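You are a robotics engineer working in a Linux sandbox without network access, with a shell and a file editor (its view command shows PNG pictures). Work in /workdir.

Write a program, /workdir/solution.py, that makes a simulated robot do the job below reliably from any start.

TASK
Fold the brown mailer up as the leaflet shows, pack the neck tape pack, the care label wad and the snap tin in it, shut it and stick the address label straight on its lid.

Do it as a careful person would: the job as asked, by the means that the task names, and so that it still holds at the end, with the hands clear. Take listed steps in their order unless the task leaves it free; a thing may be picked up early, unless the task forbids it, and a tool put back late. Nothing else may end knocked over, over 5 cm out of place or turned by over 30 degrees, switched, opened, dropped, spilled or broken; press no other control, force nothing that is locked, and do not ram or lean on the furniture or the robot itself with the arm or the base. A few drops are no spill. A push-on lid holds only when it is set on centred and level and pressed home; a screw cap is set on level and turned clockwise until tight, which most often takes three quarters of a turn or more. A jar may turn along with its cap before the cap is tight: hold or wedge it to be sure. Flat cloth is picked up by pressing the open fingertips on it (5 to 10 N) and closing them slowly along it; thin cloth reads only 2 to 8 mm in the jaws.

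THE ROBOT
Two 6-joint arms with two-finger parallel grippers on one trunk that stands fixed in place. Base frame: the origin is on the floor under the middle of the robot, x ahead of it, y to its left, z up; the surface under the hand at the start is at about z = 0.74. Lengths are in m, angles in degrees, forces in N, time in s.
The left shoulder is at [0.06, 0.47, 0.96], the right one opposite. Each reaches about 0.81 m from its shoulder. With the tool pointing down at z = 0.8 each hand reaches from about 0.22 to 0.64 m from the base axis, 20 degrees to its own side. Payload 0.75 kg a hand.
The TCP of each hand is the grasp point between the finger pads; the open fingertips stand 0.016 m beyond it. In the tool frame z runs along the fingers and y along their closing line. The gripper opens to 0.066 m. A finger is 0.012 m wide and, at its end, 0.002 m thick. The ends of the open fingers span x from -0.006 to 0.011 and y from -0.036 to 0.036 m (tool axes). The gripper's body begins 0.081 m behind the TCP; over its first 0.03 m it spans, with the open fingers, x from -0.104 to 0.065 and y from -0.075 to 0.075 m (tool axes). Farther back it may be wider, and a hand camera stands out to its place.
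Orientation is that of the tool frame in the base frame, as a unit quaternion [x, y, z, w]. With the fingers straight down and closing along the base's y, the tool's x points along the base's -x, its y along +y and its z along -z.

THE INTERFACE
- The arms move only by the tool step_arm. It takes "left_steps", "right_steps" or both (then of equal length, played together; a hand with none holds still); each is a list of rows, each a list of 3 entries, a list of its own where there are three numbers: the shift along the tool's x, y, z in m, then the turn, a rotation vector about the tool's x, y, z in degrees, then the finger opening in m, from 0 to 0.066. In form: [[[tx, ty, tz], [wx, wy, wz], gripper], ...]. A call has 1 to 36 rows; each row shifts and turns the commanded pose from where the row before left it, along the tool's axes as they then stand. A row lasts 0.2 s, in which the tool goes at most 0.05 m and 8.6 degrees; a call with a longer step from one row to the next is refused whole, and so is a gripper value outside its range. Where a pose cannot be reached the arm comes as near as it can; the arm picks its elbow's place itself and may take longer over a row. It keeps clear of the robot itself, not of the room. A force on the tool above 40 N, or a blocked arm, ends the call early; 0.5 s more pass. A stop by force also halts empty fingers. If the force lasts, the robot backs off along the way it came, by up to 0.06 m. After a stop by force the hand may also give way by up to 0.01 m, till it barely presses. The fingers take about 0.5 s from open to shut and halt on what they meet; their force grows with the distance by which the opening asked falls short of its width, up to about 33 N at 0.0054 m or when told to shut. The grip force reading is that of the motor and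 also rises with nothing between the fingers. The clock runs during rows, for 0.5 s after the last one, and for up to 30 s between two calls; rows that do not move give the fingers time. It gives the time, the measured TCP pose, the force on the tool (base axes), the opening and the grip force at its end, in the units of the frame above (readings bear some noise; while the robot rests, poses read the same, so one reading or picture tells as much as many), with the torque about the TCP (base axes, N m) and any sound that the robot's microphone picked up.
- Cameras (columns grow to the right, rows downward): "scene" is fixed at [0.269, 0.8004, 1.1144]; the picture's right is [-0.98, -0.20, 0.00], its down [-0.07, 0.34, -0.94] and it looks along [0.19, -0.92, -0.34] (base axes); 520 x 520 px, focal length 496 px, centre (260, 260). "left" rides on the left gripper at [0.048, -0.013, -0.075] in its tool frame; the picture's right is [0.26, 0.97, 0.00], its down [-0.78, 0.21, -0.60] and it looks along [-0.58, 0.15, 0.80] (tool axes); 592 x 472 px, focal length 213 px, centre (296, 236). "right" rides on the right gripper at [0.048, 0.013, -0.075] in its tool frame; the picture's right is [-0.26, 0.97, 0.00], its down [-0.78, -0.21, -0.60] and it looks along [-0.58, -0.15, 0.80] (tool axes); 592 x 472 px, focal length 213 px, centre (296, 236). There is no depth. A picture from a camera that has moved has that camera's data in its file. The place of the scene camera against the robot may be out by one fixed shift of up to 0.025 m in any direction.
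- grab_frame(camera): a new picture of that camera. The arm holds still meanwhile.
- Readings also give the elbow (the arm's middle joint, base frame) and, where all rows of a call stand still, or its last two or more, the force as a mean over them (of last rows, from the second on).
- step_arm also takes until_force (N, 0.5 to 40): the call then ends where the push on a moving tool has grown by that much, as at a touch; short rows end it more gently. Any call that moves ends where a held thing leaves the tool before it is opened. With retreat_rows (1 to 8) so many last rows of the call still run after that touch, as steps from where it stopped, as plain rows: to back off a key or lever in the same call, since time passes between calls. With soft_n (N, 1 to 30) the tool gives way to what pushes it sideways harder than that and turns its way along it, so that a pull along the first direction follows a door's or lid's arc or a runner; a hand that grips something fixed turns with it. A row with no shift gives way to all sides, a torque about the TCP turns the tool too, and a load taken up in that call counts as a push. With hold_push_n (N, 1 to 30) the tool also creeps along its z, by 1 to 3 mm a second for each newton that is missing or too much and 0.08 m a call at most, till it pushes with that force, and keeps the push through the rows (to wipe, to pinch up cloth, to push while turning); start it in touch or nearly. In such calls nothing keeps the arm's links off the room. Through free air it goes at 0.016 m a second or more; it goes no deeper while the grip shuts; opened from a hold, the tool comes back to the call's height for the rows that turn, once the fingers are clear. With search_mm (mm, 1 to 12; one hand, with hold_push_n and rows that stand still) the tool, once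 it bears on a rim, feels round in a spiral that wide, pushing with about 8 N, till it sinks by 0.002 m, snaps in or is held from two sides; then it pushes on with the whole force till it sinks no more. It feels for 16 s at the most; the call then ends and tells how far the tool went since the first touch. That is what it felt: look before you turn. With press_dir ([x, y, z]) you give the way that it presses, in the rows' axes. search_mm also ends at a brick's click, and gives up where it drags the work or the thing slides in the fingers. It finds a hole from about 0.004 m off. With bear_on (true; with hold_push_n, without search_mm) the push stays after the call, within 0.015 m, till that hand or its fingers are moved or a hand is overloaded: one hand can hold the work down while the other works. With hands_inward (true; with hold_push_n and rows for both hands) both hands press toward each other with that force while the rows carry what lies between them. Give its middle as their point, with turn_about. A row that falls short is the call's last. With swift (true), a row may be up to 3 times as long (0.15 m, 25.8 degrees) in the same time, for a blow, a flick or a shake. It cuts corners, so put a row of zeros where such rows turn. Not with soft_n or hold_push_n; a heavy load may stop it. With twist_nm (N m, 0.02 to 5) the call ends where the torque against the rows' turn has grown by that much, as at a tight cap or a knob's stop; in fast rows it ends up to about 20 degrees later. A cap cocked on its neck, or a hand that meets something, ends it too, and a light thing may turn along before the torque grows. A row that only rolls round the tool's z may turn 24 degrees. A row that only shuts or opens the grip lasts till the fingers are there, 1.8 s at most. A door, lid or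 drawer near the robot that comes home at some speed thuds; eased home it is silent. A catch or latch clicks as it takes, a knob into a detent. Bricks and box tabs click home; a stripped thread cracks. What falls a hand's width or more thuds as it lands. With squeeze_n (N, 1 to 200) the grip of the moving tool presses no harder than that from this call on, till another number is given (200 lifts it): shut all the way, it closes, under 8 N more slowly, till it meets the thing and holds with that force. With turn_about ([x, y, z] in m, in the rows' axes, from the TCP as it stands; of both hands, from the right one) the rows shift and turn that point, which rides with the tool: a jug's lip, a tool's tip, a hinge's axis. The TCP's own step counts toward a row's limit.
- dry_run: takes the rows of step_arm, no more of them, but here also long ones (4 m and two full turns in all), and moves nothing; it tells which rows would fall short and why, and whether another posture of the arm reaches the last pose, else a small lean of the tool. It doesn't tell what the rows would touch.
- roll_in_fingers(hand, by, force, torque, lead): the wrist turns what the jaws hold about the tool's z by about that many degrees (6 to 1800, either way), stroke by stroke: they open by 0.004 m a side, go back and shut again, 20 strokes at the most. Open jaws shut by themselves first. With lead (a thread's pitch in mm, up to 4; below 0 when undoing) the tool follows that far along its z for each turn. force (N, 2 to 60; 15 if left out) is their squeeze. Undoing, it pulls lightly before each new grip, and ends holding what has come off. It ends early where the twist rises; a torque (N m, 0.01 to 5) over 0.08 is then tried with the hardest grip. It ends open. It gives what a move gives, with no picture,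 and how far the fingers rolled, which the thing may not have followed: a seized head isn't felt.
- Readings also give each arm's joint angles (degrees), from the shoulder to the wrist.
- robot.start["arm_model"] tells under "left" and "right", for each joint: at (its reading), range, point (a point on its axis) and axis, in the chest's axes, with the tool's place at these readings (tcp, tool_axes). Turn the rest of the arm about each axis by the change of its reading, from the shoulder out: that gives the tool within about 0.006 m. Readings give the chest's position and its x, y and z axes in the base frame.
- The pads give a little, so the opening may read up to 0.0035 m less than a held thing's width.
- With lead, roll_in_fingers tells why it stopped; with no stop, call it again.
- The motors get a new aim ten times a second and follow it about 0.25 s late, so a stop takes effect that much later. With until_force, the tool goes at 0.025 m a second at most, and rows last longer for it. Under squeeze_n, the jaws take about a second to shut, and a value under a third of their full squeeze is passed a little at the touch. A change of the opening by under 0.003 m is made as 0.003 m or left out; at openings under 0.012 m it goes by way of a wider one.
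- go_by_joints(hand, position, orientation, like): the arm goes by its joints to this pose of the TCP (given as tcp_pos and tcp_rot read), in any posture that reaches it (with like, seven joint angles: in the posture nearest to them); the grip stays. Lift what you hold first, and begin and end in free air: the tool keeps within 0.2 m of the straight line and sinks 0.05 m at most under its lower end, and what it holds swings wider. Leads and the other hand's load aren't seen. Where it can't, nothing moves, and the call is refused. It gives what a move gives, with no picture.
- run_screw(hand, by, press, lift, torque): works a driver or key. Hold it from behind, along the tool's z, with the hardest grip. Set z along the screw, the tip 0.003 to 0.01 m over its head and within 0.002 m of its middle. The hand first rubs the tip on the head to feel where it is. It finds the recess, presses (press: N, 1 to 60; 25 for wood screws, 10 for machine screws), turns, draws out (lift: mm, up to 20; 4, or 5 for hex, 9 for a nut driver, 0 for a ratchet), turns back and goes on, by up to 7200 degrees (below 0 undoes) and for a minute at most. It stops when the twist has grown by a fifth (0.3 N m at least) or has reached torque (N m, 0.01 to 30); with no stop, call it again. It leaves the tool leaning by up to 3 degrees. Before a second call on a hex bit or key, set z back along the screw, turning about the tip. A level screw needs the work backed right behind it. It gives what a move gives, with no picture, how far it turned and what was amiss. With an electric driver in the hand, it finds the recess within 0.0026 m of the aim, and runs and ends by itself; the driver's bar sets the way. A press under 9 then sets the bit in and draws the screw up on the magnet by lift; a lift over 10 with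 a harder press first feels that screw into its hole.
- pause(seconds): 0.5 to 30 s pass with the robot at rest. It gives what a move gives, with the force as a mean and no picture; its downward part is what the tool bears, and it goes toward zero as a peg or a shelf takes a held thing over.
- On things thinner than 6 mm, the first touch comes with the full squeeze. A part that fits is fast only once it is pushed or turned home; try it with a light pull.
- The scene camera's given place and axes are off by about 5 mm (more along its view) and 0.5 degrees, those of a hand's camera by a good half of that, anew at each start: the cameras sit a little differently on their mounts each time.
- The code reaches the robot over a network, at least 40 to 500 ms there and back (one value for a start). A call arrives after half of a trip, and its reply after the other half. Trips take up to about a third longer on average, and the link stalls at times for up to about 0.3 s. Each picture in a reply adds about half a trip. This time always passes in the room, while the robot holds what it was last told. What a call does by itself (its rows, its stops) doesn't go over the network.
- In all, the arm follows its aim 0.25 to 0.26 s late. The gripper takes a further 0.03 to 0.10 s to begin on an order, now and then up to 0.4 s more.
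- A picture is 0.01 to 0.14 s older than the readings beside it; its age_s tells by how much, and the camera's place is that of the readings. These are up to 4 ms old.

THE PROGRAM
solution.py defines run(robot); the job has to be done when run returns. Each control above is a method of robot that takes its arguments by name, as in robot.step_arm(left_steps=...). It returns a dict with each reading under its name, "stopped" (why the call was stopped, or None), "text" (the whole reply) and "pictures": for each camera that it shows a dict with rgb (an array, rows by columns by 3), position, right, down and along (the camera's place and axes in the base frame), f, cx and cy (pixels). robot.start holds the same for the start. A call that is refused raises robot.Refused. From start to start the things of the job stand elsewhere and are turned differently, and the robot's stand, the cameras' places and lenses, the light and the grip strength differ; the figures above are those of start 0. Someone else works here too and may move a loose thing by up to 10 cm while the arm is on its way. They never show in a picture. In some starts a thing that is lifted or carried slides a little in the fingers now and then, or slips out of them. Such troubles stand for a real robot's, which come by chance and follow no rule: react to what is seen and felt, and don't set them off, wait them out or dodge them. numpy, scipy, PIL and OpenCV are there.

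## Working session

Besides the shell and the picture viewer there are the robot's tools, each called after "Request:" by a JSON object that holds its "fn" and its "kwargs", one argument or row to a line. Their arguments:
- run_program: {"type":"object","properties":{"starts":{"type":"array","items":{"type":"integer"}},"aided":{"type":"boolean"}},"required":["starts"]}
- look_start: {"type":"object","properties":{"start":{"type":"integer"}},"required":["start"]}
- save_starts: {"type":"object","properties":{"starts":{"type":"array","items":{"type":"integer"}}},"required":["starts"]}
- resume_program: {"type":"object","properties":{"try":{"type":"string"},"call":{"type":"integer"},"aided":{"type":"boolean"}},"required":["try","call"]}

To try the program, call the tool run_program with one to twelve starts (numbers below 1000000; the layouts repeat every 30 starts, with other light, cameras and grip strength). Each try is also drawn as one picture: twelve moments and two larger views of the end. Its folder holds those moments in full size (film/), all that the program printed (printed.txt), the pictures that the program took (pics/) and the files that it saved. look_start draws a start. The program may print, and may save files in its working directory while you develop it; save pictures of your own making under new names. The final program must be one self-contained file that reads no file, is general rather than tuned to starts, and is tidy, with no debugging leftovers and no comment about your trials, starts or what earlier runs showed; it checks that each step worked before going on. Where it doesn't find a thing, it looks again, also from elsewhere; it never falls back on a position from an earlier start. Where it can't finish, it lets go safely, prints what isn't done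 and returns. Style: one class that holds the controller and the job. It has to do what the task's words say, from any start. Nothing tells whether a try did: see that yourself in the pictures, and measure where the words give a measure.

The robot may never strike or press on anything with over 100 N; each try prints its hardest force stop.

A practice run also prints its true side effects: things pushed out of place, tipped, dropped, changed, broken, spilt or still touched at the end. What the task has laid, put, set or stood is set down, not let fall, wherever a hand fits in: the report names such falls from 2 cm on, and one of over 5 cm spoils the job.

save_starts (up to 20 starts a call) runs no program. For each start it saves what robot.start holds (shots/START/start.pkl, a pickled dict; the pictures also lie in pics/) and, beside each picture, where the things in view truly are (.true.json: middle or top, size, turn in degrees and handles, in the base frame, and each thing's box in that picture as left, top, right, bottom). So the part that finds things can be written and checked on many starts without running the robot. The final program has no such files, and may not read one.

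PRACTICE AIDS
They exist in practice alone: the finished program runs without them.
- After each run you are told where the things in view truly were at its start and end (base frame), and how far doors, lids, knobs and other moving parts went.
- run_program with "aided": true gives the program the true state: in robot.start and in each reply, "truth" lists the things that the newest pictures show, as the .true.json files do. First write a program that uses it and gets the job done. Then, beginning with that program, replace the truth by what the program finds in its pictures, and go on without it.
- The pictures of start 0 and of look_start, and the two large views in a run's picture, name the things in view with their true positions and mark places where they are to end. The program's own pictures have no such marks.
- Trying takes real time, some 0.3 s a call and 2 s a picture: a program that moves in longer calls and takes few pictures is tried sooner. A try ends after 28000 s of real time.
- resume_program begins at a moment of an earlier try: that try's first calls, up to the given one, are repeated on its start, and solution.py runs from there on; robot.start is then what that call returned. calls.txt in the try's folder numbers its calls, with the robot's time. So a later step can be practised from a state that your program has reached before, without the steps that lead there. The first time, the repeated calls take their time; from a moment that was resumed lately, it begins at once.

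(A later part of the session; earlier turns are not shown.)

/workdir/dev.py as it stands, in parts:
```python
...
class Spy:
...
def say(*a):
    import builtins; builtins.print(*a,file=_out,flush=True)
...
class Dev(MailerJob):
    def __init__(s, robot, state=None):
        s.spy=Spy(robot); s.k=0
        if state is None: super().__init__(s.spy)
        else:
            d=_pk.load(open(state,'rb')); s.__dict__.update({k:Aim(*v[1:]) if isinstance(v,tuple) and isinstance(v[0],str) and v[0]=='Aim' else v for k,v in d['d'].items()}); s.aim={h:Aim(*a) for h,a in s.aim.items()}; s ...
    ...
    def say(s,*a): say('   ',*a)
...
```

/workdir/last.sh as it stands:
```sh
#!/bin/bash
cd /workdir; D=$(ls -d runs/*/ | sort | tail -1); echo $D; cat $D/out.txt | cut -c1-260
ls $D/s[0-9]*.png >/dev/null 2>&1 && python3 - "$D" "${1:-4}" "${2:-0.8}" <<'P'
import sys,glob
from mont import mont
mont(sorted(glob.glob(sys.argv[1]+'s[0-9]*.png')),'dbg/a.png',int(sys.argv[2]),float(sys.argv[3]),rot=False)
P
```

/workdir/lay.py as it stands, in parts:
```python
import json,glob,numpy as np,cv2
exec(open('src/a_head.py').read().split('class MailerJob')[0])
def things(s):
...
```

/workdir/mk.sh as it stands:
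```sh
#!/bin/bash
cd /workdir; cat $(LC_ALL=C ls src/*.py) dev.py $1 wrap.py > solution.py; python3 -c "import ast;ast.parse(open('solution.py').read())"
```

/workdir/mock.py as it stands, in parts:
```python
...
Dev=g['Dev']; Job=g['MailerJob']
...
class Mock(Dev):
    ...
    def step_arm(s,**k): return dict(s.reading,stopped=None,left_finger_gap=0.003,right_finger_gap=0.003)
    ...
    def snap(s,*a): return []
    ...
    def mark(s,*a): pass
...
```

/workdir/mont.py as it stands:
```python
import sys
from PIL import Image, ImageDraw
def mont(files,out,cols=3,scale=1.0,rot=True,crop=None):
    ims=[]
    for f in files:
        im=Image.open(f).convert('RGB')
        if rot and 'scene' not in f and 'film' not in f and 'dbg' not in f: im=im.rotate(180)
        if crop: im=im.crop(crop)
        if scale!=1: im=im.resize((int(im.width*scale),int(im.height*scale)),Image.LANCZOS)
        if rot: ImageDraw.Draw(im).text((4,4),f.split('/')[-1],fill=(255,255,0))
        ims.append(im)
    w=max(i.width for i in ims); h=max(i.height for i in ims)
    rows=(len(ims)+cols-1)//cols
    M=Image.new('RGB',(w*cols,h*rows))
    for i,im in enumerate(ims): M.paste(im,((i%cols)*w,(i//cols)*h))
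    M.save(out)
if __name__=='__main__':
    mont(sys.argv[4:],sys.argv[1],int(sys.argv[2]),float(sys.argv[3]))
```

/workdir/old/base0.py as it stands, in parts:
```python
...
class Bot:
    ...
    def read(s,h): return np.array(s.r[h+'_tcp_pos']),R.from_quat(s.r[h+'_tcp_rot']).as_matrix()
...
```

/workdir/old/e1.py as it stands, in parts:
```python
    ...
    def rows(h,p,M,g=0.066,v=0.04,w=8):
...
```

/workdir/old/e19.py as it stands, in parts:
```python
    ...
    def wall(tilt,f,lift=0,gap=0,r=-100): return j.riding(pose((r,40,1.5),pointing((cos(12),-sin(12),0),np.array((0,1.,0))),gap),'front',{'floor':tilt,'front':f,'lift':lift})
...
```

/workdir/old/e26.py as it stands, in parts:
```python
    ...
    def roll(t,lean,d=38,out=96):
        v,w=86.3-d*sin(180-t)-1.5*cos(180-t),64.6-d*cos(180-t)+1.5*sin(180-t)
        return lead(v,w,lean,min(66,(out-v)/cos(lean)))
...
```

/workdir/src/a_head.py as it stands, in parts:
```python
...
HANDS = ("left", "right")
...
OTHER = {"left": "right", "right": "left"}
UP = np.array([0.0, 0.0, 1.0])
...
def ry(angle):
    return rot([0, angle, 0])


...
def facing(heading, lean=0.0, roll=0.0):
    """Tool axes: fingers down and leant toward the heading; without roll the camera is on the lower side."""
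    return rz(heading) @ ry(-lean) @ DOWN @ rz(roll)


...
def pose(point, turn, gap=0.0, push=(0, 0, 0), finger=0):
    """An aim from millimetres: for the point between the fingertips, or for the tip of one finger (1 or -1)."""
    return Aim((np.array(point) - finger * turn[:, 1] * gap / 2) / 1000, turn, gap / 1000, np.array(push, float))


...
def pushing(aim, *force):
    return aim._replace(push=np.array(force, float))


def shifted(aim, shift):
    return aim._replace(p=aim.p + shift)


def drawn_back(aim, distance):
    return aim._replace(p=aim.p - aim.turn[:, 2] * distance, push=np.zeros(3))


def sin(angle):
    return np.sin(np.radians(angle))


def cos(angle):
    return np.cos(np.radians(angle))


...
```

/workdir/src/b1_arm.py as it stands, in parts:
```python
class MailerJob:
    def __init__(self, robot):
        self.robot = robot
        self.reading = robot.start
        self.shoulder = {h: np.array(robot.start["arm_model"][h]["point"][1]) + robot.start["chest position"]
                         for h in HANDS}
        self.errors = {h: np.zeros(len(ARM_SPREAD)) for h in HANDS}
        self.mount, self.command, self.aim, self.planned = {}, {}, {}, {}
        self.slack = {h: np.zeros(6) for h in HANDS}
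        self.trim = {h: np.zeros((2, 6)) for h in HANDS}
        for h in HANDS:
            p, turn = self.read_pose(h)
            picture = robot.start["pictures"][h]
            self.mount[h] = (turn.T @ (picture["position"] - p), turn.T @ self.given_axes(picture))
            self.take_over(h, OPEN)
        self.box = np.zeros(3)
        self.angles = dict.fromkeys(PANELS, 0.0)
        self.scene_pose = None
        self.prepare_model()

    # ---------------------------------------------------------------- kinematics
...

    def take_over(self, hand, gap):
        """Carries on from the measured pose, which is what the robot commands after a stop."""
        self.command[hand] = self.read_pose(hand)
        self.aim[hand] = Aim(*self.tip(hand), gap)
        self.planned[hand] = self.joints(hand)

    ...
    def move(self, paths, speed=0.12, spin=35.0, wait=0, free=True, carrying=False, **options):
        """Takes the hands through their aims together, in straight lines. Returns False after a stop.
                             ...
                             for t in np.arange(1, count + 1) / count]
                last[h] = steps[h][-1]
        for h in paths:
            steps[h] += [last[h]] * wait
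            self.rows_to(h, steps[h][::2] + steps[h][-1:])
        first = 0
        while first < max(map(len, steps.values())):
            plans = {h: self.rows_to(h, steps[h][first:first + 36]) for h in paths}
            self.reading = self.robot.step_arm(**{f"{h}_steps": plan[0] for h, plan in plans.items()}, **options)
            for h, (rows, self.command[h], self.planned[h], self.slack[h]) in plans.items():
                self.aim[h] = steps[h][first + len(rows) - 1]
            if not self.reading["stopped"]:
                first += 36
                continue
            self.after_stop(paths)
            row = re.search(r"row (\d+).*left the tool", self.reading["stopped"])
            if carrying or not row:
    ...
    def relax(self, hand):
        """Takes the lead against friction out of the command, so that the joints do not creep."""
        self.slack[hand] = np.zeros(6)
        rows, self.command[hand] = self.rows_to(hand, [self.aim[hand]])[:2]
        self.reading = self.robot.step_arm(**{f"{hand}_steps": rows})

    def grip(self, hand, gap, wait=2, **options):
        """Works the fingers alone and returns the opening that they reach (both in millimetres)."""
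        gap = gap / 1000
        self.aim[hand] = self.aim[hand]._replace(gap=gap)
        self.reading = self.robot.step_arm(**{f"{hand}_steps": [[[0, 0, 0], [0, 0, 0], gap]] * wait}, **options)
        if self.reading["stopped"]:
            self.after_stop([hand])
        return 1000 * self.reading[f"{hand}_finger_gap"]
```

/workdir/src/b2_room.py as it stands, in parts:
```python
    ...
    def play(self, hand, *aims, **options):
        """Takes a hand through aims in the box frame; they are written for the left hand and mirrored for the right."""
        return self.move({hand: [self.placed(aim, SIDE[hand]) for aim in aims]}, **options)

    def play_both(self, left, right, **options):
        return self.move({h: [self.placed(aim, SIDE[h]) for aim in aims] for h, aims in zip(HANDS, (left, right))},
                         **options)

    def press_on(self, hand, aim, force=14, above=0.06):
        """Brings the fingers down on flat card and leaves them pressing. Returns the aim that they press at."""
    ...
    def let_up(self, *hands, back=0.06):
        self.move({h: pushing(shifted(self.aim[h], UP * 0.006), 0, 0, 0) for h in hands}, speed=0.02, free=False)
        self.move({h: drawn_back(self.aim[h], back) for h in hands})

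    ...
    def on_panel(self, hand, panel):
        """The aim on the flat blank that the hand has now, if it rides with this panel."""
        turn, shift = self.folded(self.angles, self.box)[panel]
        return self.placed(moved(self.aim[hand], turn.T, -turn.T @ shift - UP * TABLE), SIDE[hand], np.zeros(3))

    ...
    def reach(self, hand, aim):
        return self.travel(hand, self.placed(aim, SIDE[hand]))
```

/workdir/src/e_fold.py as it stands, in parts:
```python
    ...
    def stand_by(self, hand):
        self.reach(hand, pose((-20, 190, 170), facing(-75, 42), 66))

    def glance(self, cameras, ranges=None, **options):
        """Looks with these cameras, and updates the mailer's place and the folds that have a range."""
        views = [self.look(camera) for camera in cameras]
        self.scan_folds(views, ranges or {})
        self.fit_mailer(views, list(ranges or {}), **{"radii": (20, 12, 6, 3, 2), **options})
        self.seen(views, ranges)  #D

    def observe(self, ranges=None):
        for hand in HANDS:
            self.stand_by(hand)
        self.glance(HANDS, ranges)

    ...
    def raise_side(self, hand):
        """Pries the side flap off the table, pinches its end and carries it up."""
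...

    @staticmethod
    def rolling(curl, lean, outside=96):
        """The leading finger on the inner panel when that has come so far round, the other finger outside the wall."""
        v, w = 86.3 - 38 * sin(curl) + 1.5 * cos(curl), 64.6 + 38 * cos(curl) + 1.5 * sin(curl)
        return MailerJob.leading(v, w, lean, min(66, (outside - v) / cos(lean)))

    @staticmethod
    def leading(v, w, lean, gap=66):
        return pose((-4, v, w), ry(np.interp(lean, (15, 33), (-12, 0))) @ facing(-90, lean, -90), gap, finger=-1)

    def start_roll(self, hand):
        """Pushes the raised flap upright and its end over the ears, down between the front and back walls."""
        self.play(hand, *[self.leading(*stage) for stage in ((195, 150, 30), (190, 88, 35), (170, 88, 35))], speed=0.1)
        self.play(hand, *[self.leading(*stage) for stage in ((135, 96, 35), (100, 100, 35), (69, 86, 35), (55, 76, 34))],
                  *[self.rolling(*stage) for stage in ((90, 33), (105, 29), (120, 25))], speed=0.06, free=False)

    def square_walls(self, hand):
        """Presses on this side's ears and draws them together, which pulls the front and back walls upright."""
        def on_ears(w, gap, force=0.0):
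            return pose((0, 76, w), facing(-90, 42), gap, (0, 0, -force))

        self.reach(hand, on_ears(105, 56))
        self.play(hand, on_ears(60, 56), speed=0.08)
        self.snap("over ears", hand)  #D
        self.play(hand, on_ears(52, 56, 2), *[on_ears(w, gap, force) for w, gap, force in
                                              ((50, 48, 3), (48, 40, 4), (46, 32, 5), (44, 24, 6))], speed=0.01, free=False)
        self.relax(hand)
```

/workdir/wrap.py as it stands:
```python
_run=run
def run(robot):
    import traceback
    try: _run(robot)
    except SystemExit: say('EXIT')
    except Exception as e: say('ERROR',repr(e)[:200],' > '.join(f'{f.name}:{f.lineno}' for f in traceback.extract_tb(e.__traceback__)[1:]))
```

Request:
{"fn": "resume_program", "kwargs": {
  "try": "061_start5",
  "call": 248,
  "aided": true
}}

```text
start 5: the program ran to its end; ended at 508 s after 15 calls; force stops 0; side effects: none; picture: runs/062_start5/film.png
truly, at the start (base frame, m): brown mailer middle [0.35, 0.013, 0.741], turned -90.0 degrees; neck tape pack middle [0.432, 0.344, 0.756], turned 131.0 degrees; brown mailer inside top [0.354, 0.013, 0.743], turned -90.0 degrees; care label wad middle [0.531, 0.441, 0.757], turned 138.0 degrees; snap tin middle [0.48, 0.397, 0.757], turned 134.0 degrees; address label middle [0.355, -0.283, 0.816], turned -94.0 degrees; brown mailer front wall middle [0.263, 0.013, 0.741], turned to 0.0 degrees (shut 90.0, open 0.0); brown mailer right front ear middle [0.263, -0.102, 0.741], turned to -0.0 degrees (shut 90.0, open 0.0); trim board middle [0.481, 0.392, 0.744], turned 134.0 degrees; brown mailer right outer wall middle [0.35, -0.112, 0.741], turned to -0.0 degrees (shut 90.0, open 0.0); brown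 mailer left front ear middle [0.264, 0.128, 0.741], turned to -0.0 degrees (shut 90.0, open 0.0); brown mailer right wall top middle [0.35, -0.147, 0.741], turned to 0.0 degrees (shut 90.0, open 0.0); brown mailer back wall middle [0.439, 0.013, 0.741], turned to -0.0 degrees (shut 90.0, open 0.0); brown mailer left outer wall middle [0.351, 0.138, 0.741], turned to -0.0 degrees (shut 90.0, open 0.0); brown mailer right back ear middle [0.437, -0.102, 0.741], turned to 0.0 degrees (shut 90.0, open 0.0); brown mailer right inner wall middle [0.35, -0.181, 0.741], turned to 0.0 degrees (shut 90.0, open 0.0)
truly, at the end (base frame, m): brown mailer middle [0.294, 0.049, 0.789], turned -88.0 degrees; neck tape pack middle [0.432, 0.344, 0.756], turned 131.0 degrees; brown mailer inside top [0.297, 0.049, 0.787], turned -88.0 degrees; care label wad middle [0.531, 0.441, 0.757], turned 138.0 degrees; snap tin middle [0.48, 0.397, 0.757], turned 134.0 degrees; address label middle [0.355, -0.283, 0.816], turned -94.0 degrees; brown mailer left wall top middle [0.332, 0.184, 0.816], turned to 54.5 degrees (shut 90.0, open 0.0); brown mailer left front ear middle [0.299, 0.142, 0.833], turned to 84.5 degrees (shut 90.0, open 0.0); brown mailer left inner wall middle [0.35, 0.158, 0.827], turned to 43.3 degrees (shut 90.0, open 0.0); brown mailer right inner wall middle [0.302, -0.145, 0.791], turned to 0.4 degrees (shut 90.0, open 0.0); brown mailer left outer wall middle [0.31, 0.164, 0.801], turned to 49.2 degrees (shut 90.0, open 0.0); brown mailer right wall top middle [0.3, -0.11, 0.791], turned to 0.6 degrees (shut 90.0, open 0.0); brown mailer right front ear middle [0.306, -0.042, 0.834], turned to 85.6 degrees (shut 90.0, open 0.0); brown mailer right outer wall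 middle [0.299, -0.076, 0.79], turned to 1.0 degrees (shut 90.0, open 0.0); brown mailer right back ear middle [0.347, -0.04, 0.775], turned to 87.0 degrees (shut 90.0, open 0.0); brown mailer front wall middle [0.289, 0.049, 0.855], turned to 87.7 degrees (shut 90.0, open 0.0)
truly, parts that move: brown mailer front wall turns from 90 (shut) to 0 (open) degrees: 0 at the start, 0 to 96.1 on the way, 87.7 at the end; brown mailer right front ear turns from 90 (shut) to 0 (open) degrees: -0 at the start, -40.5 to 144.2 on the way, 85.6 at the end; brown mailer right outer wall turns from 90 (shut) to 0 (open) degrees: -0 at the start, -1.9 to 1 on the way, 1 at the end; brown mailer left front ear turns from 90 (shut) to 0 (open) degrees: -0 at the start, -40.6 to 140.5 on the way, 84.5 at the end; brown mailer right wall top turns from 90 (shut) to 0 (open) degrees: 0 at the start, -0.2 to 1.2 on the way, 0.6 at the end; brown mailer back wall turns from 90 (shut) to 0 (open) degrees: -0 at the start, -0 to 160 on the way, 85.5 at the end; brown mailer left outer wall turns from 90 (shut) to 0 (open) degrees: -0 at the start, -0.1 to 89.4 on the way, 49.2 at the end; brown mailer right back ear turns from 90 (shut) to 0 (open) degrees: 0 at the start, -33.4 to 146.6 on the way, 87 at the end
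```

```bash
cd /workdir && ./last.sh 4 0.7 | sed 's/ r\[.*//g; s/ rw=[-0-9?]*//'
```

```text
runs/062_start5/
10 21.1
[250] shut10 box [0.321, 0.039, 0.741] 0 t0 F=89 B=88 L=-28 lfe=89 lbe=89 rfe=86 rbe=87? lo=89 lt=94 li=68 lw=14 | l[-4.5 88.  27.7] F[-3  4  4]
16 21.0
[252] shut16 box [0.321, 0.039, 0.741] 0 t0 F=89 B=88 L=-28 lfe=89 lbe=89 rfe=86 rbe=87? lo=89 lt=94 li=69 lw=14 | l[-4.3 88.1 27.7] F[-5  5  5]
24 19.900000000000002
[254] shut24 box [0.322, 0.038, 0.741] 0 t0 F=89 B=88 L=-28 lfe=90 lbe=89 rfe=86 rbe=87? lo=89 lt=90 li=74 lw=14 | l[-3.6 88.3 27.8] F[-1  1  9]
200 19.599999999999998
[256] shut200 box [0.322, 0.038, 0.741] 0 t0 F=89 B=88 L=-28 lfe=90 lbe=90 rfe=86 rbe=87? lo=89 lt=88 li=76 lw=14 | l[-3.5 88.2 27.8] F[-1  1 11]
MARK shut call 256 t 497.2
[259] open box [0.322, 0.042, 0.741] -1 t0 F=89 B=88 L=-28 lfe=89 lbe=89 rfe=86 rbe=87? lo=88 lt=84 li=70 lw=14 | l[-3.  88.2 28. ] F[-2  3  0]
[263] off box [0.294, 0.049, 0.789] 2 t58 F=88 B=86? L=-28? lfe=84 lbe=86 rfe=86 rbe=87 lo=49 lt=54 li=43 ro=1 lw=14? | l[-17.  192.7 170. ] F[ 7 -2 -2]
MARK off call 263 t 507.2
```

View /workdir/dbg/a.png

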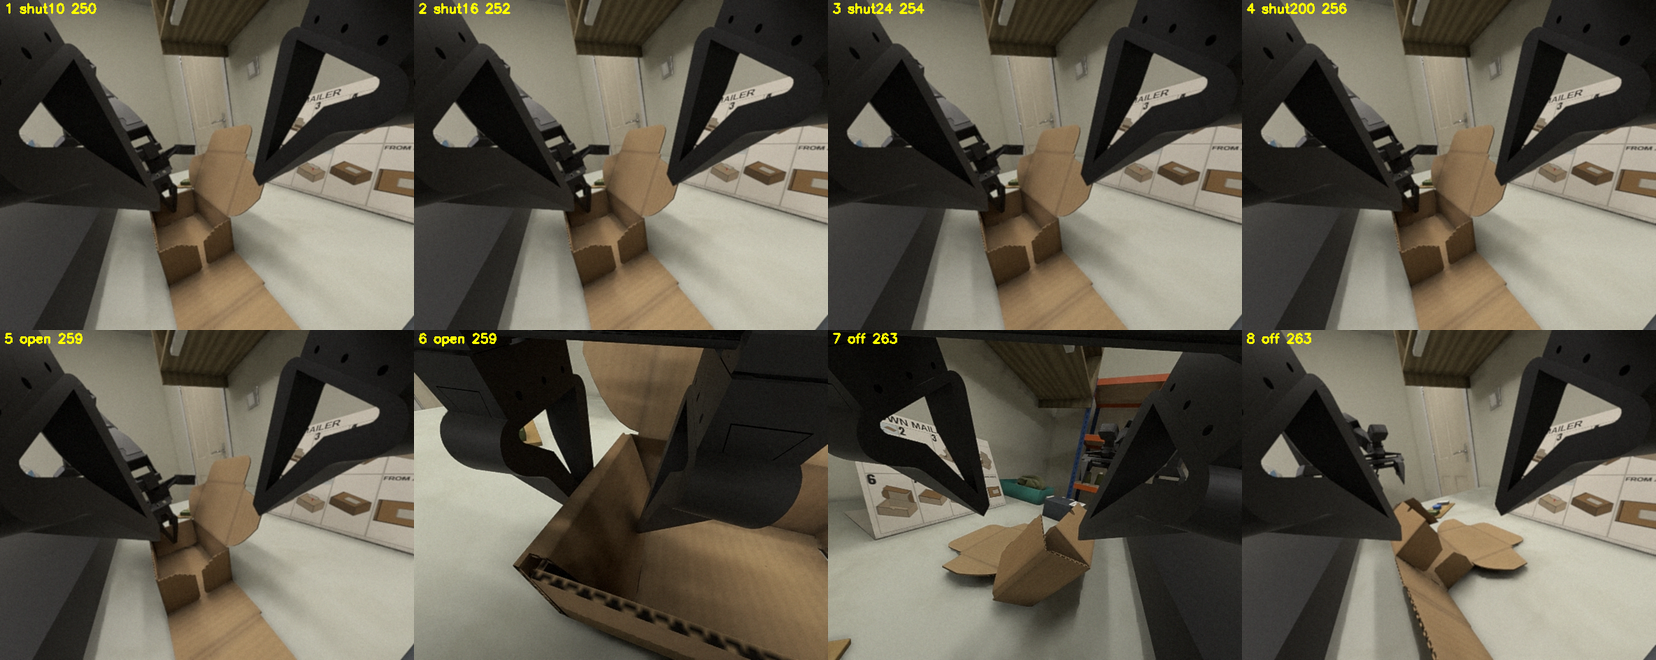

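```bash
cd /workdir && cat > e35.py <<'E'
def run(robot):
    j=Dev(robot,'/workdir/runs/061_start5/r120.pkl'); L,R='left','right'
    def rolling(curl, lean, radius):
        v, w = 86.3 - radius * sin(curl) + 1.5 * cos(curl), 66 + radius * cos(curl) + 1.5 * sin(curl)
        gap = max((95.5 - v) / cos(lean), (94.7 - v) * cos(lean) - (66 - w) * (sin(lean) + 1 / 16))
        return j.leading(v, w, lean, min(66, gap))
    j.let_up(R,back=0.09); j.stand_by(R)
    for st in ((135,15,48),(150,4,52),(160,-6,52),(170,-10,50),(180,-10,48),(180,0,50)):
        a=rolling(*st); j.play(L,a,speed=0.03,free=False,wait=2); j.snap(str(st),R); say('   gap',round(a.gap*1000,1),j.reading['left_finger_gap'],j.reading['left_grasp_force'])
    j.mark('r180')
    say(j.grip(L,0,squeeze_n=6,wait=6)); j.snap('shut',R); j.mark('shut')
    a=a._replace(gap=0.0)
    for f in (4,8):
        j.play(L,pushing(shifted(a,-UP*f/2000),0,0,-f),speed=0.02,free=False,wait=3); j.snap(f'down{f}',R)
    j.mark('down')
    j.play(L,shifted(a,-UP*0.004),free=False); j.grip(L,24,squeeze_n=200); j.snap('open',R,L)
E
python3 mock.py e35.py | cut -c1-150 | tail -5 && ./mk.sh e35.py
```

```text
  line 7>let_up `self.move({h: pushing(shifted(self.aim[h], UP * 0.006), 0, 0` right lid=4
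  line 7>let_up `self.move({h: drawn_back(self.aim[h], back) for h in hands})` right other=17 lid=14
  line 9 left left wing=9
mock ok
```

Request:
{"fn": "resume_program", "kwargs": {
  "try": "061_start5",
  "call": 235,
  "aided": true
}}

```text
start 5: the program ran to its end; ended at 504 s after 26 calls; force stops 0; side effects: none; picture: runs/063_start5/film.png
truly, at the start (base frame, m): brown mailer middle [0.35, 0.013, 0.741], turned -90.0 degrees; neck tape pack middle [0.432, 0.344, 0.756], turned 131.0 degrees; brown mailer inside top [0.354, 0.013, 0.743], turned -90.0 degrees; care label wad middle [0.531, 0.441, 0.757], turned 138.0 degrees; snap tin middle [0.48, 0.397, 0.757], turned 134.0 degrees; address label middle [0.355, -0.283, 0.816], turned -94.0 degrees; brown mailer front wall middle [0.263, 0.013, 0.741], turned to 0.0 degrees (shut 90.0, open 0.0); brown mailer right front ear middle [0.263, -0.102, 0.741], turned to -0.0 degrees (shut 90.0, open 0.0); trim board middle [0.481, 0.392, 0.744], turned 134.0 degrees; brown mailer right outer wall middle [0.35, -0.112, 0.741], turned to -0.0 degrees (shut 90.0, open 0.0); brown mailer left front ear middle [0.264, 0.128, 0.741], turned to -0.0 degrees (shut 90.0, open 0.0); brown mailer right wall top middle [0.35, -0.147, 0.741], turned to 0.0 degrees (shut 90.0, open 0.0); brown mailer back wall middle [0.439, 0.013, 0.741], turned to -0.0 degrees (shut 90.0, open 0.0); brown mailer left outer wall middle [0.351, 0.138, 0.741], turned to -0.0 degrees (shut 90.0, open 0.0); brown mailer right back ear middle [0.437, -0.102, 0.741], turned to 0.0 degrees (shut 90.0, open 0.0); brown mailer right inner wall middle [0.35, -0.181, 0.741], turned to 0.0 degrees (shut 90.0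, open 0.0)
truly, at the end (base frame, m): brown mailer middle [0.33, 0.028, 0.741], turned -90.0 degrees; neck tape pack middle [0.432, 0.344, 0.756], turned 131.0 degrees; brown mailer inside top [0.334, 0.028, 0.743], turned -90.0 degrees; address label middle [0.355, -0.283, 0.816], turned -94.0 degrees; brown mailer left outer wall middle [0.33, 0.122, 0.773], turned to 89.6 degrees (shut 90.0, open 0.0); brown mailer left inner wall middle [0.33, 0.115, 0.775], turned to 97.8 degrees (shut 90.0, open 0.0); brown mailer left front ear middle [0.298, 0.118, 0.772], turned to 89.5 degrees (shut 90.0, open 0.0); brown mailer left wall top middle [0.33, 0.118, 0.805], turned to 81.5 degrees (shut 90.0, open 0.0); brown mailer left back ear middle [0.362, 0.118, 0.772], turned to 89.5 degrees (shut 90.0, open 0.0); brown mailer front wall middle [0.273, 0.028, 0.773], turned to 88.6 degrees (shut 90.0, open 0.0); brown mailer back wall middle [0.388, 0.028, 0.773], turned to 88.3 degrees (shut 90.0, open 0.0); brown mailer left lid wing middle [0.41, 0.133, 0.855], turned to 14.0 degrees (shut 90.0, open 0.0); brown mailer lid middle [0.416, 0.029, 0.852], turned to -27.5 degrees (shut 90.0, open 0.0); brown mailer right lid wing middle [0.416, -0.077, 0.853], turned to 0.3 degrees (shut 90.0, open 0.0); brown mailer right inner wall middle [0.331, -0.166, 0.742], turned to 0.1 degrees (shut 90.0, open 0.0); brown mailer right front ear middle [0.299, -0.064, 0.772], turned to 85.5 degrees (shut 90.0, open 0.0)
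truly, parts that move: brown mailer front wall turns from 90 (shut) to 0 (open) degrees: 0 at the start, 0 to 96.1 on the way, 88.6 at the end; brown mailer right front ear turns from 90 (shut) to 0 (open) degrees: -0 at the start, -40.5 to 144.2 on the way, 85.5 at the end; brown mailer right outer wall turns from 90 (shut) to 0 (open) degrees: -0 at the start, -1.9 to 0.8 on the way, 0 at the end; brown mailer left front ear turns from 90 (shut) to 0 (open) degrees: -0 at the start, -40.6 to 140.5 on the way, 89.5 at the end; brown mailer right wall top turns from 90 (shut) to 0 (open) degrees: 0 at the start, -0.2 to 1.2 on the way, -0.2 at the end; brown mailer back wall turns from 90 (shut) to 0 (open) degrees: -0 at the start, -0 to 160 on the way, 88.3 at the end; brown mailer left outer wall turns from 90 (shut) to 0 (open) degrees: -0 at the start, -0.1 to 90.4 on the way, 89.6 at the end; brown mailer right back ear turns from 90 (shut) to 0 (open) degrees: 0 at the start, -33.4 to 146.6 on the way, 87.2 at the end
```

```bash
cd /workdir && ./last.sh 4 0.7 | sed 's/ r\[.*//g; s/ rw=[-0-9?]*//'
```

```text
runs/063_start5/
[240] (135, 15, 48) box [0.323, 0.031, 0.741] 0 t0 F=89 B=88 L=-29 lfe=89 lbe=89 rfe=86 rbe=87? lo=88 lt=95 li=43 lw=14 | l[-3.1 71.8 26.3] F[-4  4  3]
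   gap 45.8 0.0451 0.2
[242] (150, 4, 52) box [0.323, 0.035, 0.741] 0 t0 F=89 B=88 L=-29 lfe=89 lbe=89 rfe=86 rbe=87? lo=89 lt=98 li=52 lw=14 | l[-4.6 76.7 19.5] F[-3  7  3]
   gap 36.6 0.0364 0.3
[244] (160, -6, 52) box [0.323, 0.034, 0.742] 0 t0 F=89 B=88 L=-28 lfe=89 lbe=89 rfe=86 rbe=87? lo=89 lt=98 li=63 lw=14 | l[-4.7 82.1 18.3] F[-3  6  2]
   gap 29.5 0.0282 2.3
[246] (170, -10, 50) box [0.323, 0.035, 0.744] 1 t1 F=89 B=88 L=-28 lfe=90 lbe=90 rfe=86 rbe=87? lo=90 lt=90 li=73 lw=14 | l[-5.5 82.7 22.9] F[-4  5  5]
   gap 23.7 0.0266 11.4
[248] (180, -10, 48) box [0.328, 0.038, 0.743] 1 t1 F=89 B=88 L=-28 lfe=90 lbe=90 rfe=86 rbe=87? lo=90 lt=70 li=106 lw=14 | l[-1.4 90.9 23.2] F[ 3 -7 -2]
   gap 15.1 0.0149 7.6
  STOP 249 step_arm stopped in row 3 (left hand): the held thing left the tool; the commanded pose is now the measured one
  text 249 heard: click, click
[251] (180, 0, 50) box [0.328, 0.037, 0.741] 2 t0 F=89 B=88 L=-28 lfe=90 lbe=90 rfe=86 rbe=87? lo=90 lt=80 li=99 lw=14 | l[-4.6 91.2 16.8] F[-1  4 -1]
   gap 10.7 0.0106 0.6
MARK r180 call 251 t 494.1
9.2
[253] shut box [0.327, 0.036, 0.742] 1 t0 F=89 B=88 L=-28 lfe=90 lbe=90 rfe=86? rbe=87? lo=90 lt=81 li=99 lw=14 | l[-4.8 90.7 17.1] F[-1  4  0]
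MARK shut call 253 t 496.4
[255] down4 box [0.327, 0.033, 0.741] 1 t0 F=89 B=88 L=-28 lfe=90 lbe=90 rfe=86? rbe=87? lo=90 lt=81 li=99 lw=14 | l[-4.3 88.3 16.6] F[1 0 7]
[257] down8 box [0.327, 0.033, 0.741] 1 t0 F=89 B=88 L=-28 lfe=90 lbe=90 rfe=86? rbe=87? lo=90 lt=81 li=99 lw=14 | l[-5.  88.5 13.3] F[ 3 -2  8]
MARK down call 257 t 500.1
[261] open box [0.33, 0.028, 0.741] 0 t0 F=89 B=88 L=-28 lfe=90 lbe=90 rfe=86? rbe=87? lo=90 lt=82 li=98 lw=14 | l[-1.7 83.4 21.9] F[ 1 -3  1]
```

```bash
cd /workdir && python3 - <<'P'
s=open('src/e_fold.py').read()
old=s[s.index("    @staticmethod\n    def rolling("):]
new='''    @staticmethod
    def leading(v, w, lean, gap=66):
        return pose((-4, v, w), ry(np.interp(lean, (15, 33), (-12, 0))) @ facing(-90, lean, -90), gap, finger=-1)

    def rolling(self, curl, lean, radius=38):
        """The leading finger on the inner panel when that has come so far round, the other finger outside the wall."""
        v, w = 86.3 - radius * sin(curl) + 1.5 * cos(curl), 65.5 + radius * cos(curl) + 1.5 * sin(curl)
        gap = max((95.5 - v) / cos(lean), (94.7 - v) * cos(lean) - (66 - w) * (sin(lean) + 1 / 16))
        return self.leading(v, w, lean, min(66, gap))

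    def start_roll(self, hand):
        """Pushes the raised flap upright and its end over the ears, down between the front and back walls."""
        self.play(hand, *[self.leading(*stage) for stage in ((195, 150, 30), (190, 88, 35), (170, 88, 35))], speed=0.1)
        self.play(hand, *[self.leading(*stage) for stage in ((135, 96, 35), (100, 100, 35), (69, 86, 35), (55, 76, 34))],
                  *[self.rolling(*stage) for stage in ((90, 33), (105, 29), (120, 25))], speed=0.06, free=False)
        self.angles.update({f"{hand} outer": 90, f"{hand} top": 70, f"{hand} inner": 50})

    def lock_side(self, hand):
        """Closes the roll. Leaning outward, the inner finger lifts the tabs over the floor; upright, it drops them."""
        self.clicks = 0
        self.play(hand, self.rolling(135, 15, 48), self.rolling(150, 4, 52), speed=0.04, free=False)
        for lean in (-10, -15, -20):
            self.play(hand, self.rolling(158, lean + 3, 52), self.rolling(170, lean, 49), self.rolling(180, lean, 47),
                      speed=0.01, spin=10, free=False, wait=2)
            self.snap("lifted", OTHER[hand])  #D
            self.play(hand, self.rolling(180, 0, 48), speed=0.01, spin=10, free=False, wait=2)
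            if self.clicks < 2 and self.grip(hand, 0, wait=5, squeeze_n=7) < 13:
                self.play(hand, pushing(self.rolling(180, 0, 54)._replace(gap=0.0), 0, 0, -10), speed=0.01, free=False, wait=2)
                self.play(hand, self.rolling(180, 0, 54)._replace(gap=0.0), free=False, squeeze_n=200)
            if self.clicks:
                self.angles.update({f"{hand} top": 85, f"{hand} inner": 95})
                return True
        return False

    def slide_by_wall(self, hand, goal):
        """With the fingers astride a finished side wall, slides the mailer to a new place."""
        self.grip(hand, 0, squeeze_n=200)
        hold = self.on_panel(hand, "floor")
        self.box = np.array(goal, float)
        self.play(hand, hold, speed=0.06, spin=15, free=False, wait=2)
        self.grip(hand, 30)
        self.move({hand: drawn_back(self.aim[hand], 0.075)})
'''
s=s.replace(old,new)
open('src/e_fold.py','w').write(s)
s=open('src/b1_arm.py').read()
s=s.replace('''            self.reading = self.robot.step_arm(**{f"{h}_steps": plan[0] for h, plan in plans.items()}, **options)''','''            self.send({h: plan[0] for h, plan in plans.items()}, **options)''')
s=s.replace('''        self.reading = self.robot.step_arm(**{f"{hand}_steps": rows})''','''        self.send({hand: rows})''')
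s=s.replace('''        self.reading = self.robot.step_arm(**{f"{hand}_steps": [[[0, 0, 0], [0, 0, 0], gap]] * wait}, **options)''','''        self.send({hand: [[[0, 0, 0], [0, 0, 0], gap]] * wait}, **options)''')
s=s.replace('''    def take_over(self, hand, gap):''','''    def send(self, rows, **options):
        self.reading = self.robot.step_arm(**{f"{hand}_steps": steps for hand, steps in rows.items()}, **options)
        self.clicks += self.reading["text"].count("click")

    def take_over(self, hand, gap):''')
open('src/b1_arm.py','w').write(s)
s=open('src/a_head.py').read()
s=s.replace("        self.scene_pose = None\n","        self.scene_pose = None\n        self.clicks = 0\n")
open('src/a_head.py','w').write(s)
s=open('dev.py').read()
s=s.replace("s.spy=Spy(robot); s.k=0","s.spy=Spy(robot); s.k=0; s.clicks=0")
open('dev.py','w').write(s)
P
cat > e35.py <<'E'
def run(robot):
    j=Dev(robot,'/workdir/runs/061_start5/r120.pkl'); L,R='left','right'
    j.let_up(R,back=0.09); j.stand_by(R)
    say(j.lock_side(L)); j.snap('locked',R)
    j.slide_by_wall(L,(0.33,0.12,0)); j.observe(); j.mark('left')
    top=pose((0,90,66),facing(-90,20),0)
    j.reach(L,drawn_back(top,0.04)); j.play(L,top,speed=0.04)
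    for f in (6,14):
        j.play(L,pushing(top,0,0,-f),speed=0.02,free=False,wait=2); j.snap(f'top{f}',L,R)
    j.let_up(L); j.snap('after',L,R)
    j.press_on(L,pose((8,44,0),facing(-20,8),24))
    if not j.raise_side(R): return
    j.snap('rest',L,R); j.mark('side')
    j.start_roll(R); j.snap('120',R,L); j.mark('r120')
    j.let_up(L,back=0.09); j.stand_by(L)
    say(j.lock_side(R)); j.snap('locked',L); j.mark('locked')
    j.slide_by_wall(R,(0.33,0.03,0)); j.observe({'lid':(-50,0)}); j.mark('right')
E
python3 mock.py e35.py | cut -c1-170 && ./mk.sh e35.py
```

```text
  line 3>let_up `self.move({h: pushing(shifted(self.aim[h], UP * 0.006), 0, 0` right lid=4
  line 3>let_up `self.move({h: drawn_back(self.aim[h], back) for h in hands})` right other=17 lid=14
  line 4>lock_side `self.play(hand, self.rolling(135, 15, 48), self.rolling(150,` left left wing=9
  line 11>press_on `self.play(hand, shifted(aim, UP * 0.004), speed=0.08)` left lid=5
  line 11>press_on `self.play(hand, pushing(aim, 0, 0, -force), speed=0.02, free` left lid=5
  line 12>raise_side `self.play(hand, fork(250, 40), fork(245, 6), speed=0.08)` right obst=2
  line 12>raise_side `self.play(hand, fork(208, 8), fork(200, 20), fork(192, 35), ` right obst=2
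  line 14>start_roll `self.play(hand, *[self.leading(*stage) for stage in ((135, 9` right other=23 right inner=4
  line 15>let_up `self.move({h: pushing(shifted(self.aim[h], UP * 0.006), 0, 0` left lid=5
  line 15>let_up `self.move({h: drawn_back(self.aim[h], back) for h in hands})` left other=18 lid=12
  line 16>lock_side `self.play(hand, self.rolling(135, 15, 48), self.rolling(150,` right right wing=13
  line 16>lock_side `self.play(hand, self.rolling(158, lean + 3, 52), self.rollin` right ease(j1)=5
  UNREACHABLE right [ -4.8 -86.2  21.2] [ 68.2  68.3  31.1 -15.9  89.1  71.1]
FAILED line 16>lock_side `self.play(hand, self.rolling(158, lean + 3, 52), self.rollin` the right hand cannot reach [0.3 0.  0.8]
```

```bash
cd /workdir && cat > e35.py <<'E'
def run(robot):
    j=Dev(robot,'/workdir/runs/061_start5/r120.pkl'); L,R='left','right'
    j.let_up(R,back=0.09); j.stand_by(R)
    say(j.lock_side(L)); j.snap('locked',R)
    j.slide_by_wall(L,(0.325,0.15,0)); j.observe(); j.mark('left')
    top=pose((0,90,66),facing(-90,20),0)
    j.reach(L,drawn_back(top,0.04)); j.play(L,top,speed=0.04)
    for f in (6,14):
        j.play(L,pushing(top,0,0,-f),speed=0.02,free=False,wait=2); j.snap(f'top{f}',L,R)
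    j.let_up(L); j.snap('after',L,R)
    hold=j.press_on(L,pose((8,44,0),facing(-20,8),24))
    if not j.raise_side(R): return
    j.snap('rest',L,R); j.mark('side')
    j.stand_by(R)
    j.box=np.array([0.33,0.0,0]); j.play(L,hold,speed=0.05,free=False,wait=2); j.relax(L); j.stand_by(R); j.glance([R,L],{'right outer':(30,70)})
    j.start_roll(R); j.snap('120',R,L); j.mark('r120')
    j.let_up(L,back=0.09); j.stand_by(L)
    say(j.lock_side(R)); j.snap('locked',L); j.mark('locked')
    j.slide_by_wall(R,(0.33,0.0,0)); j.observe({'lid':(-50,0)}); j.mark('right')
E
python3 mock.py e35.py | cut -c1-170 && ./mk.sh e35.py
```

```text
  line 3>let_up `self.move({h: pushing(shifted(self.aim[h], UP * 0.006), 0, 0` right lid=4
  line 3>let_up `self.move({h: drawn_back(self.aim[h], back) for h in hands})` right other=17 lid=14
  line 4>lock_side `self.play(hand, self.rolling(135, 15, 48), self.rolling(150,` left left wing=9
  line 11>press_on `self.play(hand, shifted(aim, UP * 0.004), speed=0.08)` left lid=5
  line 11>press_on `self.play(hand, pushing(aim, 0, 0, -force), speed=0.02, free` left lid=5
  line 12>raise_side `self.play(hand, fork(250, 40), fork(245, 6), speed=0.08)` right obst=13
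  line 15 left left wing=2
  line 16>start_roll `self.play(hand, *[self.leading(*stage) for stage in ((195, 1` right obst=0
  line 16>start_roll `self.play(hand, *[self.leading(*stage) for stage in ((135, 9` right obst=2 other=23 right inner=4
  line 17>let_up `self.move({h: pushing(shifted(self.aim[h], UP * 0.006), 0, 0` left lid=5
  line 17>let_up `self.move({h: drawn_back(self.aim[h], back) for h in hands})` left other=18 lid=12
  line 18>lock_side `self.play(hand, self.rolling(135, 15, 48), self.rolling(150,` right right wing=13
mock ok
```

```bash
cd /workdir && python3 - <<'P'
s=open('e35.py').read()
s=s.replace('''    j.stand_by(R)
    j.box=np.array([0.33,0.0,0]); j.play(L,hold,speed=0.05,free=False,wait=2); j.relax(L); j.stand_by(R); j.glance([R,L],{'right outer':(30,70)})
    j.start_roll(R); j.snap('120',R,L); j.mark('r120')
''','''    j.start_roll(R); j.snap('120',R,L); j.mark('r120')
    a=[j.on_panel(h,'floor') for h in HANDS]; j.box=np.array([0.33,0.02,0]); j.play_both([a[0]],[a[1]],speed=0.05,free=False,wait=2); j.snap('moved',R,L)
''').replace("(0.33,0.0,0)); j.observe({'lid'","(0.33,0.02,0)); j.observe({'lid'")
open('e35.py','w').write(s)
P
python3 mock.py e35.py | cut -c1-170 | tail -9 && ./mk.sh e35.py
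```

```text
  line 11>press_on `self.play(hand, pushing(aim, 0, 0, -force), speed=0.02, free` left lid=5
  line 12>raise_side `self.play(hand, fork(250, 40), fork(245, 6), speed=0.08)` right obst=13
  line 14>start_roll `self.play(hand, *[self.leading(*stage) for stage in ((135, 9` right other=23 right inner=4
  line 15 left other=25 left wing=3
  line 15 right other=1 right wing=5
  line 16>let_up `self.move({h: pushing(shifted(self.aim[h], UP * 0.006), 0, 0` left lid=5
  line 16>let_up `self.move({h: drawn_back(self.aim[h], back) for h in hands})` left other=18 lid=12
  line 17>lock_side `self.play(hand, self.rolling(135, 15, 48), self.rolling(150,` right right wing=13
mock ok
```

Request:
{"fn": "resume_program", "kwargs": {
  "try": "061_start5",
  "call": 235,
  "aided": true
}}

```text
start 5: the program ran to its end; ended at 572 s after 60 calls; force stops 1, the hardest at 43 N; side effects: tp box is still touched; tp box right inner is still touched; picture: runs/064_start5/film.png
truly, at the start (base frame, m): brown mailer middle [0.35, 0.013, 0.741], turned -90.0 degrees; neck tape pack middle [0.432, 0.344, 0.756], turned 131.0 degrees; brown mailer inside top [0.354, 0.013, 0.743], turned -90.0 degrees; care label wad middle [0.531, 0.441, 0.757], turned 138.0 degrees; snap tin middle [0.48, 0.397, 0.757], turned 134.0 degrees; address label middle [0.355, -0.283, 0.816], turned -94.0 degrees; brown mailer front wall middle [0.263, 0.013, 0.741], turned to 0.0 degrees (shut 90.0, open 0.0); brown mailer right front ear middle [0.263, -0.102, 0.741], turned to -0.0 degrees (shut 90.0, open 0.0); trim board middle [0.481, 0.392, 0.744], turned 134.0 degrees; brown mailer right outer wall middle [0.35, -0.112, 0.741], turned to -0.0 degrees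 (shut 90.0, open 0.0); brown mailer left front ear middle [0.264, 0.128, 0.741], turned to -0.0 degrees (shut 90.0, open 0.0); brown mailer right wall top middle [0.35, -0.147, 0.741], turned to 0.0 degrees (shut 90.0, open 0.0); brown mailer back wall middle [0.439, 0.013, 0.741], turned to -0.0 degrees (shut 90.0, open 0.0); brown mailer left outer wall middle [0.351, 0.138, 0.741], turned to -0.0 degrees (shut 90.0, open 0.0); brown mailer right back ear middle [0.437, -0.102, 0.741], turned to 0.0 degrees (shut 90.0, open 0.0); brown mailer right inner wall middle [0.35, -0.181, 0.741], turned to 0.0 degrees (shut 90.0, open 0.0)
truly, at the end (base frame, m): brown mailer middle [0.331, 0.161, 0.741], turned -91.0 degrees; neck tape pack middle [0.432, 0.344, 0.756], turned 131.0 degrees; care label wad middle [0.531, 0.441, 0.757], turned 138.0 degrees; snap tin middle [0.48, 0.397, 0.757], turned 134.0 degrees; address label middle [0.355, -0.283, 0.816], turned -94.0 degrees; brown mailer right wall top middle [0.33, 0.071, 0.807], turned to 47.9 degrees (shut 90.0, open 0.0); brown mailer right inner wall middle [0.33, 0.099, 0.825], turned to 10.0 degrees (shut 90.0, open 0.0); brown mailer left inner wall middle [0.332, 0.247, 0.775], turned to 99.0 degrees (shut 90.0, open 0.0); brown mailer right outer wall middle [0.33, 0.068, 0.773], turned to 90.4 degrees (shut 90.0, open 0.0); brown mailer left back ear middle [0.364, 0.251, 0.772], turned to 89.5 degrees (shut 90.0, open 0.0); brown mailer right front ear middle [0.297, 0.071, 0.772], turned to 90.0 degrees (shut 90.0, open 0.0); brown mailer right back ear middle [0.362, 0.071, 0.772], turned to 90.0 degrees (shut 90.0, open 0.0); brown mailer left front ear middle [0.3, 0.251, 0.772], turned to 89.5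 degrees (shut 90.0, open 0.0); brown mailer back wall middle [0.388, 0.16, 0.773], turned to 88.4 degrees (shut 90.0, open 0.0); brown mailer left wall top middle [0.332, 0.251, 0.805], turned to 80.3 degrees (shut 90.0, open 0.0); brown mailer front wall middle [0.273, 0.162, 0.773], turned to 88.7 degrees (shut 90.0, open 0.0)
truly, parts that move: brown mailer front wall turns from 90 (shut) to 0 (open) degrees: 0 at the start, 0 to 88.7 on the way, 88.7 at the end; brown mailer right front ear turns from 90 (shut) to 0 (open) degrees: -0 at the start, -0 to 90 on the way, 90 at the end; brown mailer right outer wall turns from 90 (shut) to 0 (open) degrees: -0 at the start, -0 to 90.4 on the way, 90.4 at the end; brown mailer left front ear turns from 90 (shut) to 0 (open) degrees: -0 at the start, -0 to 89.6 on the way, 89.5 at the end; brown mailer right wall top turns from 90 (shut) to 0 (open) degrees: 0 at the start, -0.2 to 47.9 on the way, 47.9 at the end; brown mailer back wall turns from 90 (shut) to 0 (open) degrees: -0 at the start, -0 to 88.6 on the way, 88.4 at the end; brown mailer left outer wall turns from 90 (shut) to 0 (open) degrees: -0 at the start, -0 to 90 on the way, 89.6 at the end; brown mailer right back ear turns from 90 (shut) to 0 (open) degrees: 0 at the start, 0 to 90 on the way, 90 at the end
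```

```bash
cd /workdir && ./last.sh 6 0.5 | sed 's/ F\[[^]]*\]//g; s/ [lr][fb]e=[-0-9?]*//g; s/ [lr]w=[-0-9?]*//g'
```

```text
runs/064_start5/
  STOP 240 step_arm stopped in row 15 (left hand): the held thing left the tool; the commanded pose is now the measured one
[242] lifted box [0.327, 0.038, 0.743] 2 t1 F=89 B=88 L=-28 lo=90 lt=69 li=106 | l[-3.5 92.3 23.2] r[ -20.5 -189.8  172.6]
  STOP 243 step_arm stopped in row 3 (left hand): the held thing left the tool; the commanded pose is now the measured one
  text 246 heard: click, click
True
[248] locked box [0.334, 0.032, 0.749] 1 t1 F=89 B=88 L=-28 lo=90 lt=80 li=100 | l[ 2.5 87.3 20.4] r[ -20.9 -190.1  172. ]
[256] see box [0.329, 0.145, 0.741] 0 t0 F=89? B=88? L=-27? lo=90 lt=80 li=99 | l[-23.1 193.6 174.4] r[ -30.  -183.8  162.7]
      fit [331.1 145.5   0.3] {}
MARK left call 256 t 512.3
[261] top6 box [0.329, 0.145, 0.741] 0 t0 F=89 B=88 L=-27 lo=90 lt=80 li=99 | l[ 0.9 88.5 68.3] r[ -29.3 -182.1  163.8]
[264] top14 box [0.329, 0.145, 0.742] 0 t0 F=89 B=88 L=-27 lo=90 lt=80 li=99 | l[ 1.3 88.8 68.5] r[ -29.3 -182.   163.4]
[268] after box [0.328, 0.146, 0.742] 0 t0 F=89 B=88 L=-27 lo=90 lt=80 li=99 | l[  0.1 111.6 130.2] r[ -28.8 -181.5  163.7]
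[274] see box [0.328, 0.152, 0.741] -1 t0 F=89 B=88 L=-29 lo=90 lt=80 li=99 | l[ 7.7 39.7  4.6] r[   2.9 -216.6   47.3]
      fit [330.4 152.2  -1.2] {}
[283] see box [0.327, 0.158, 0.741] -2 t0 F=89 B=88 L=-29 lo=90 lt=80 li=99 rt=8 ri=4 | l[ 6.6 35.1  4.7] r[   3.6 -196.6   74.7]
      fit [329.7 158.1  -1.9] {'right inner': 13.8}
    pinch right 2.9
[288] raised box [0.326, 0.154, 0.741] -2 t0 F=89 B=88 L=-29? lo=90 lt=80 li=99 ro=85? rt=7 ri=3 | l[ 5.6 34.   4.6] r[  0.2 -97.8 113.5]
[293] rest box [0.326, 0.154, 0.741] -2 t0 F=89 B=88 L=-29 lo=90 lt=80 li=99 ro=85? rt=11 ri=8 | l[ 5.6 34.   4.6] r[  -8.3 -143.7  162.6]
MARK side call 293 t 565.4
  STOP 295 step_arm stopped in row 13 (right hand): the force on the tool passed its limit at 43 N (the readings are from after th
EXIT
```

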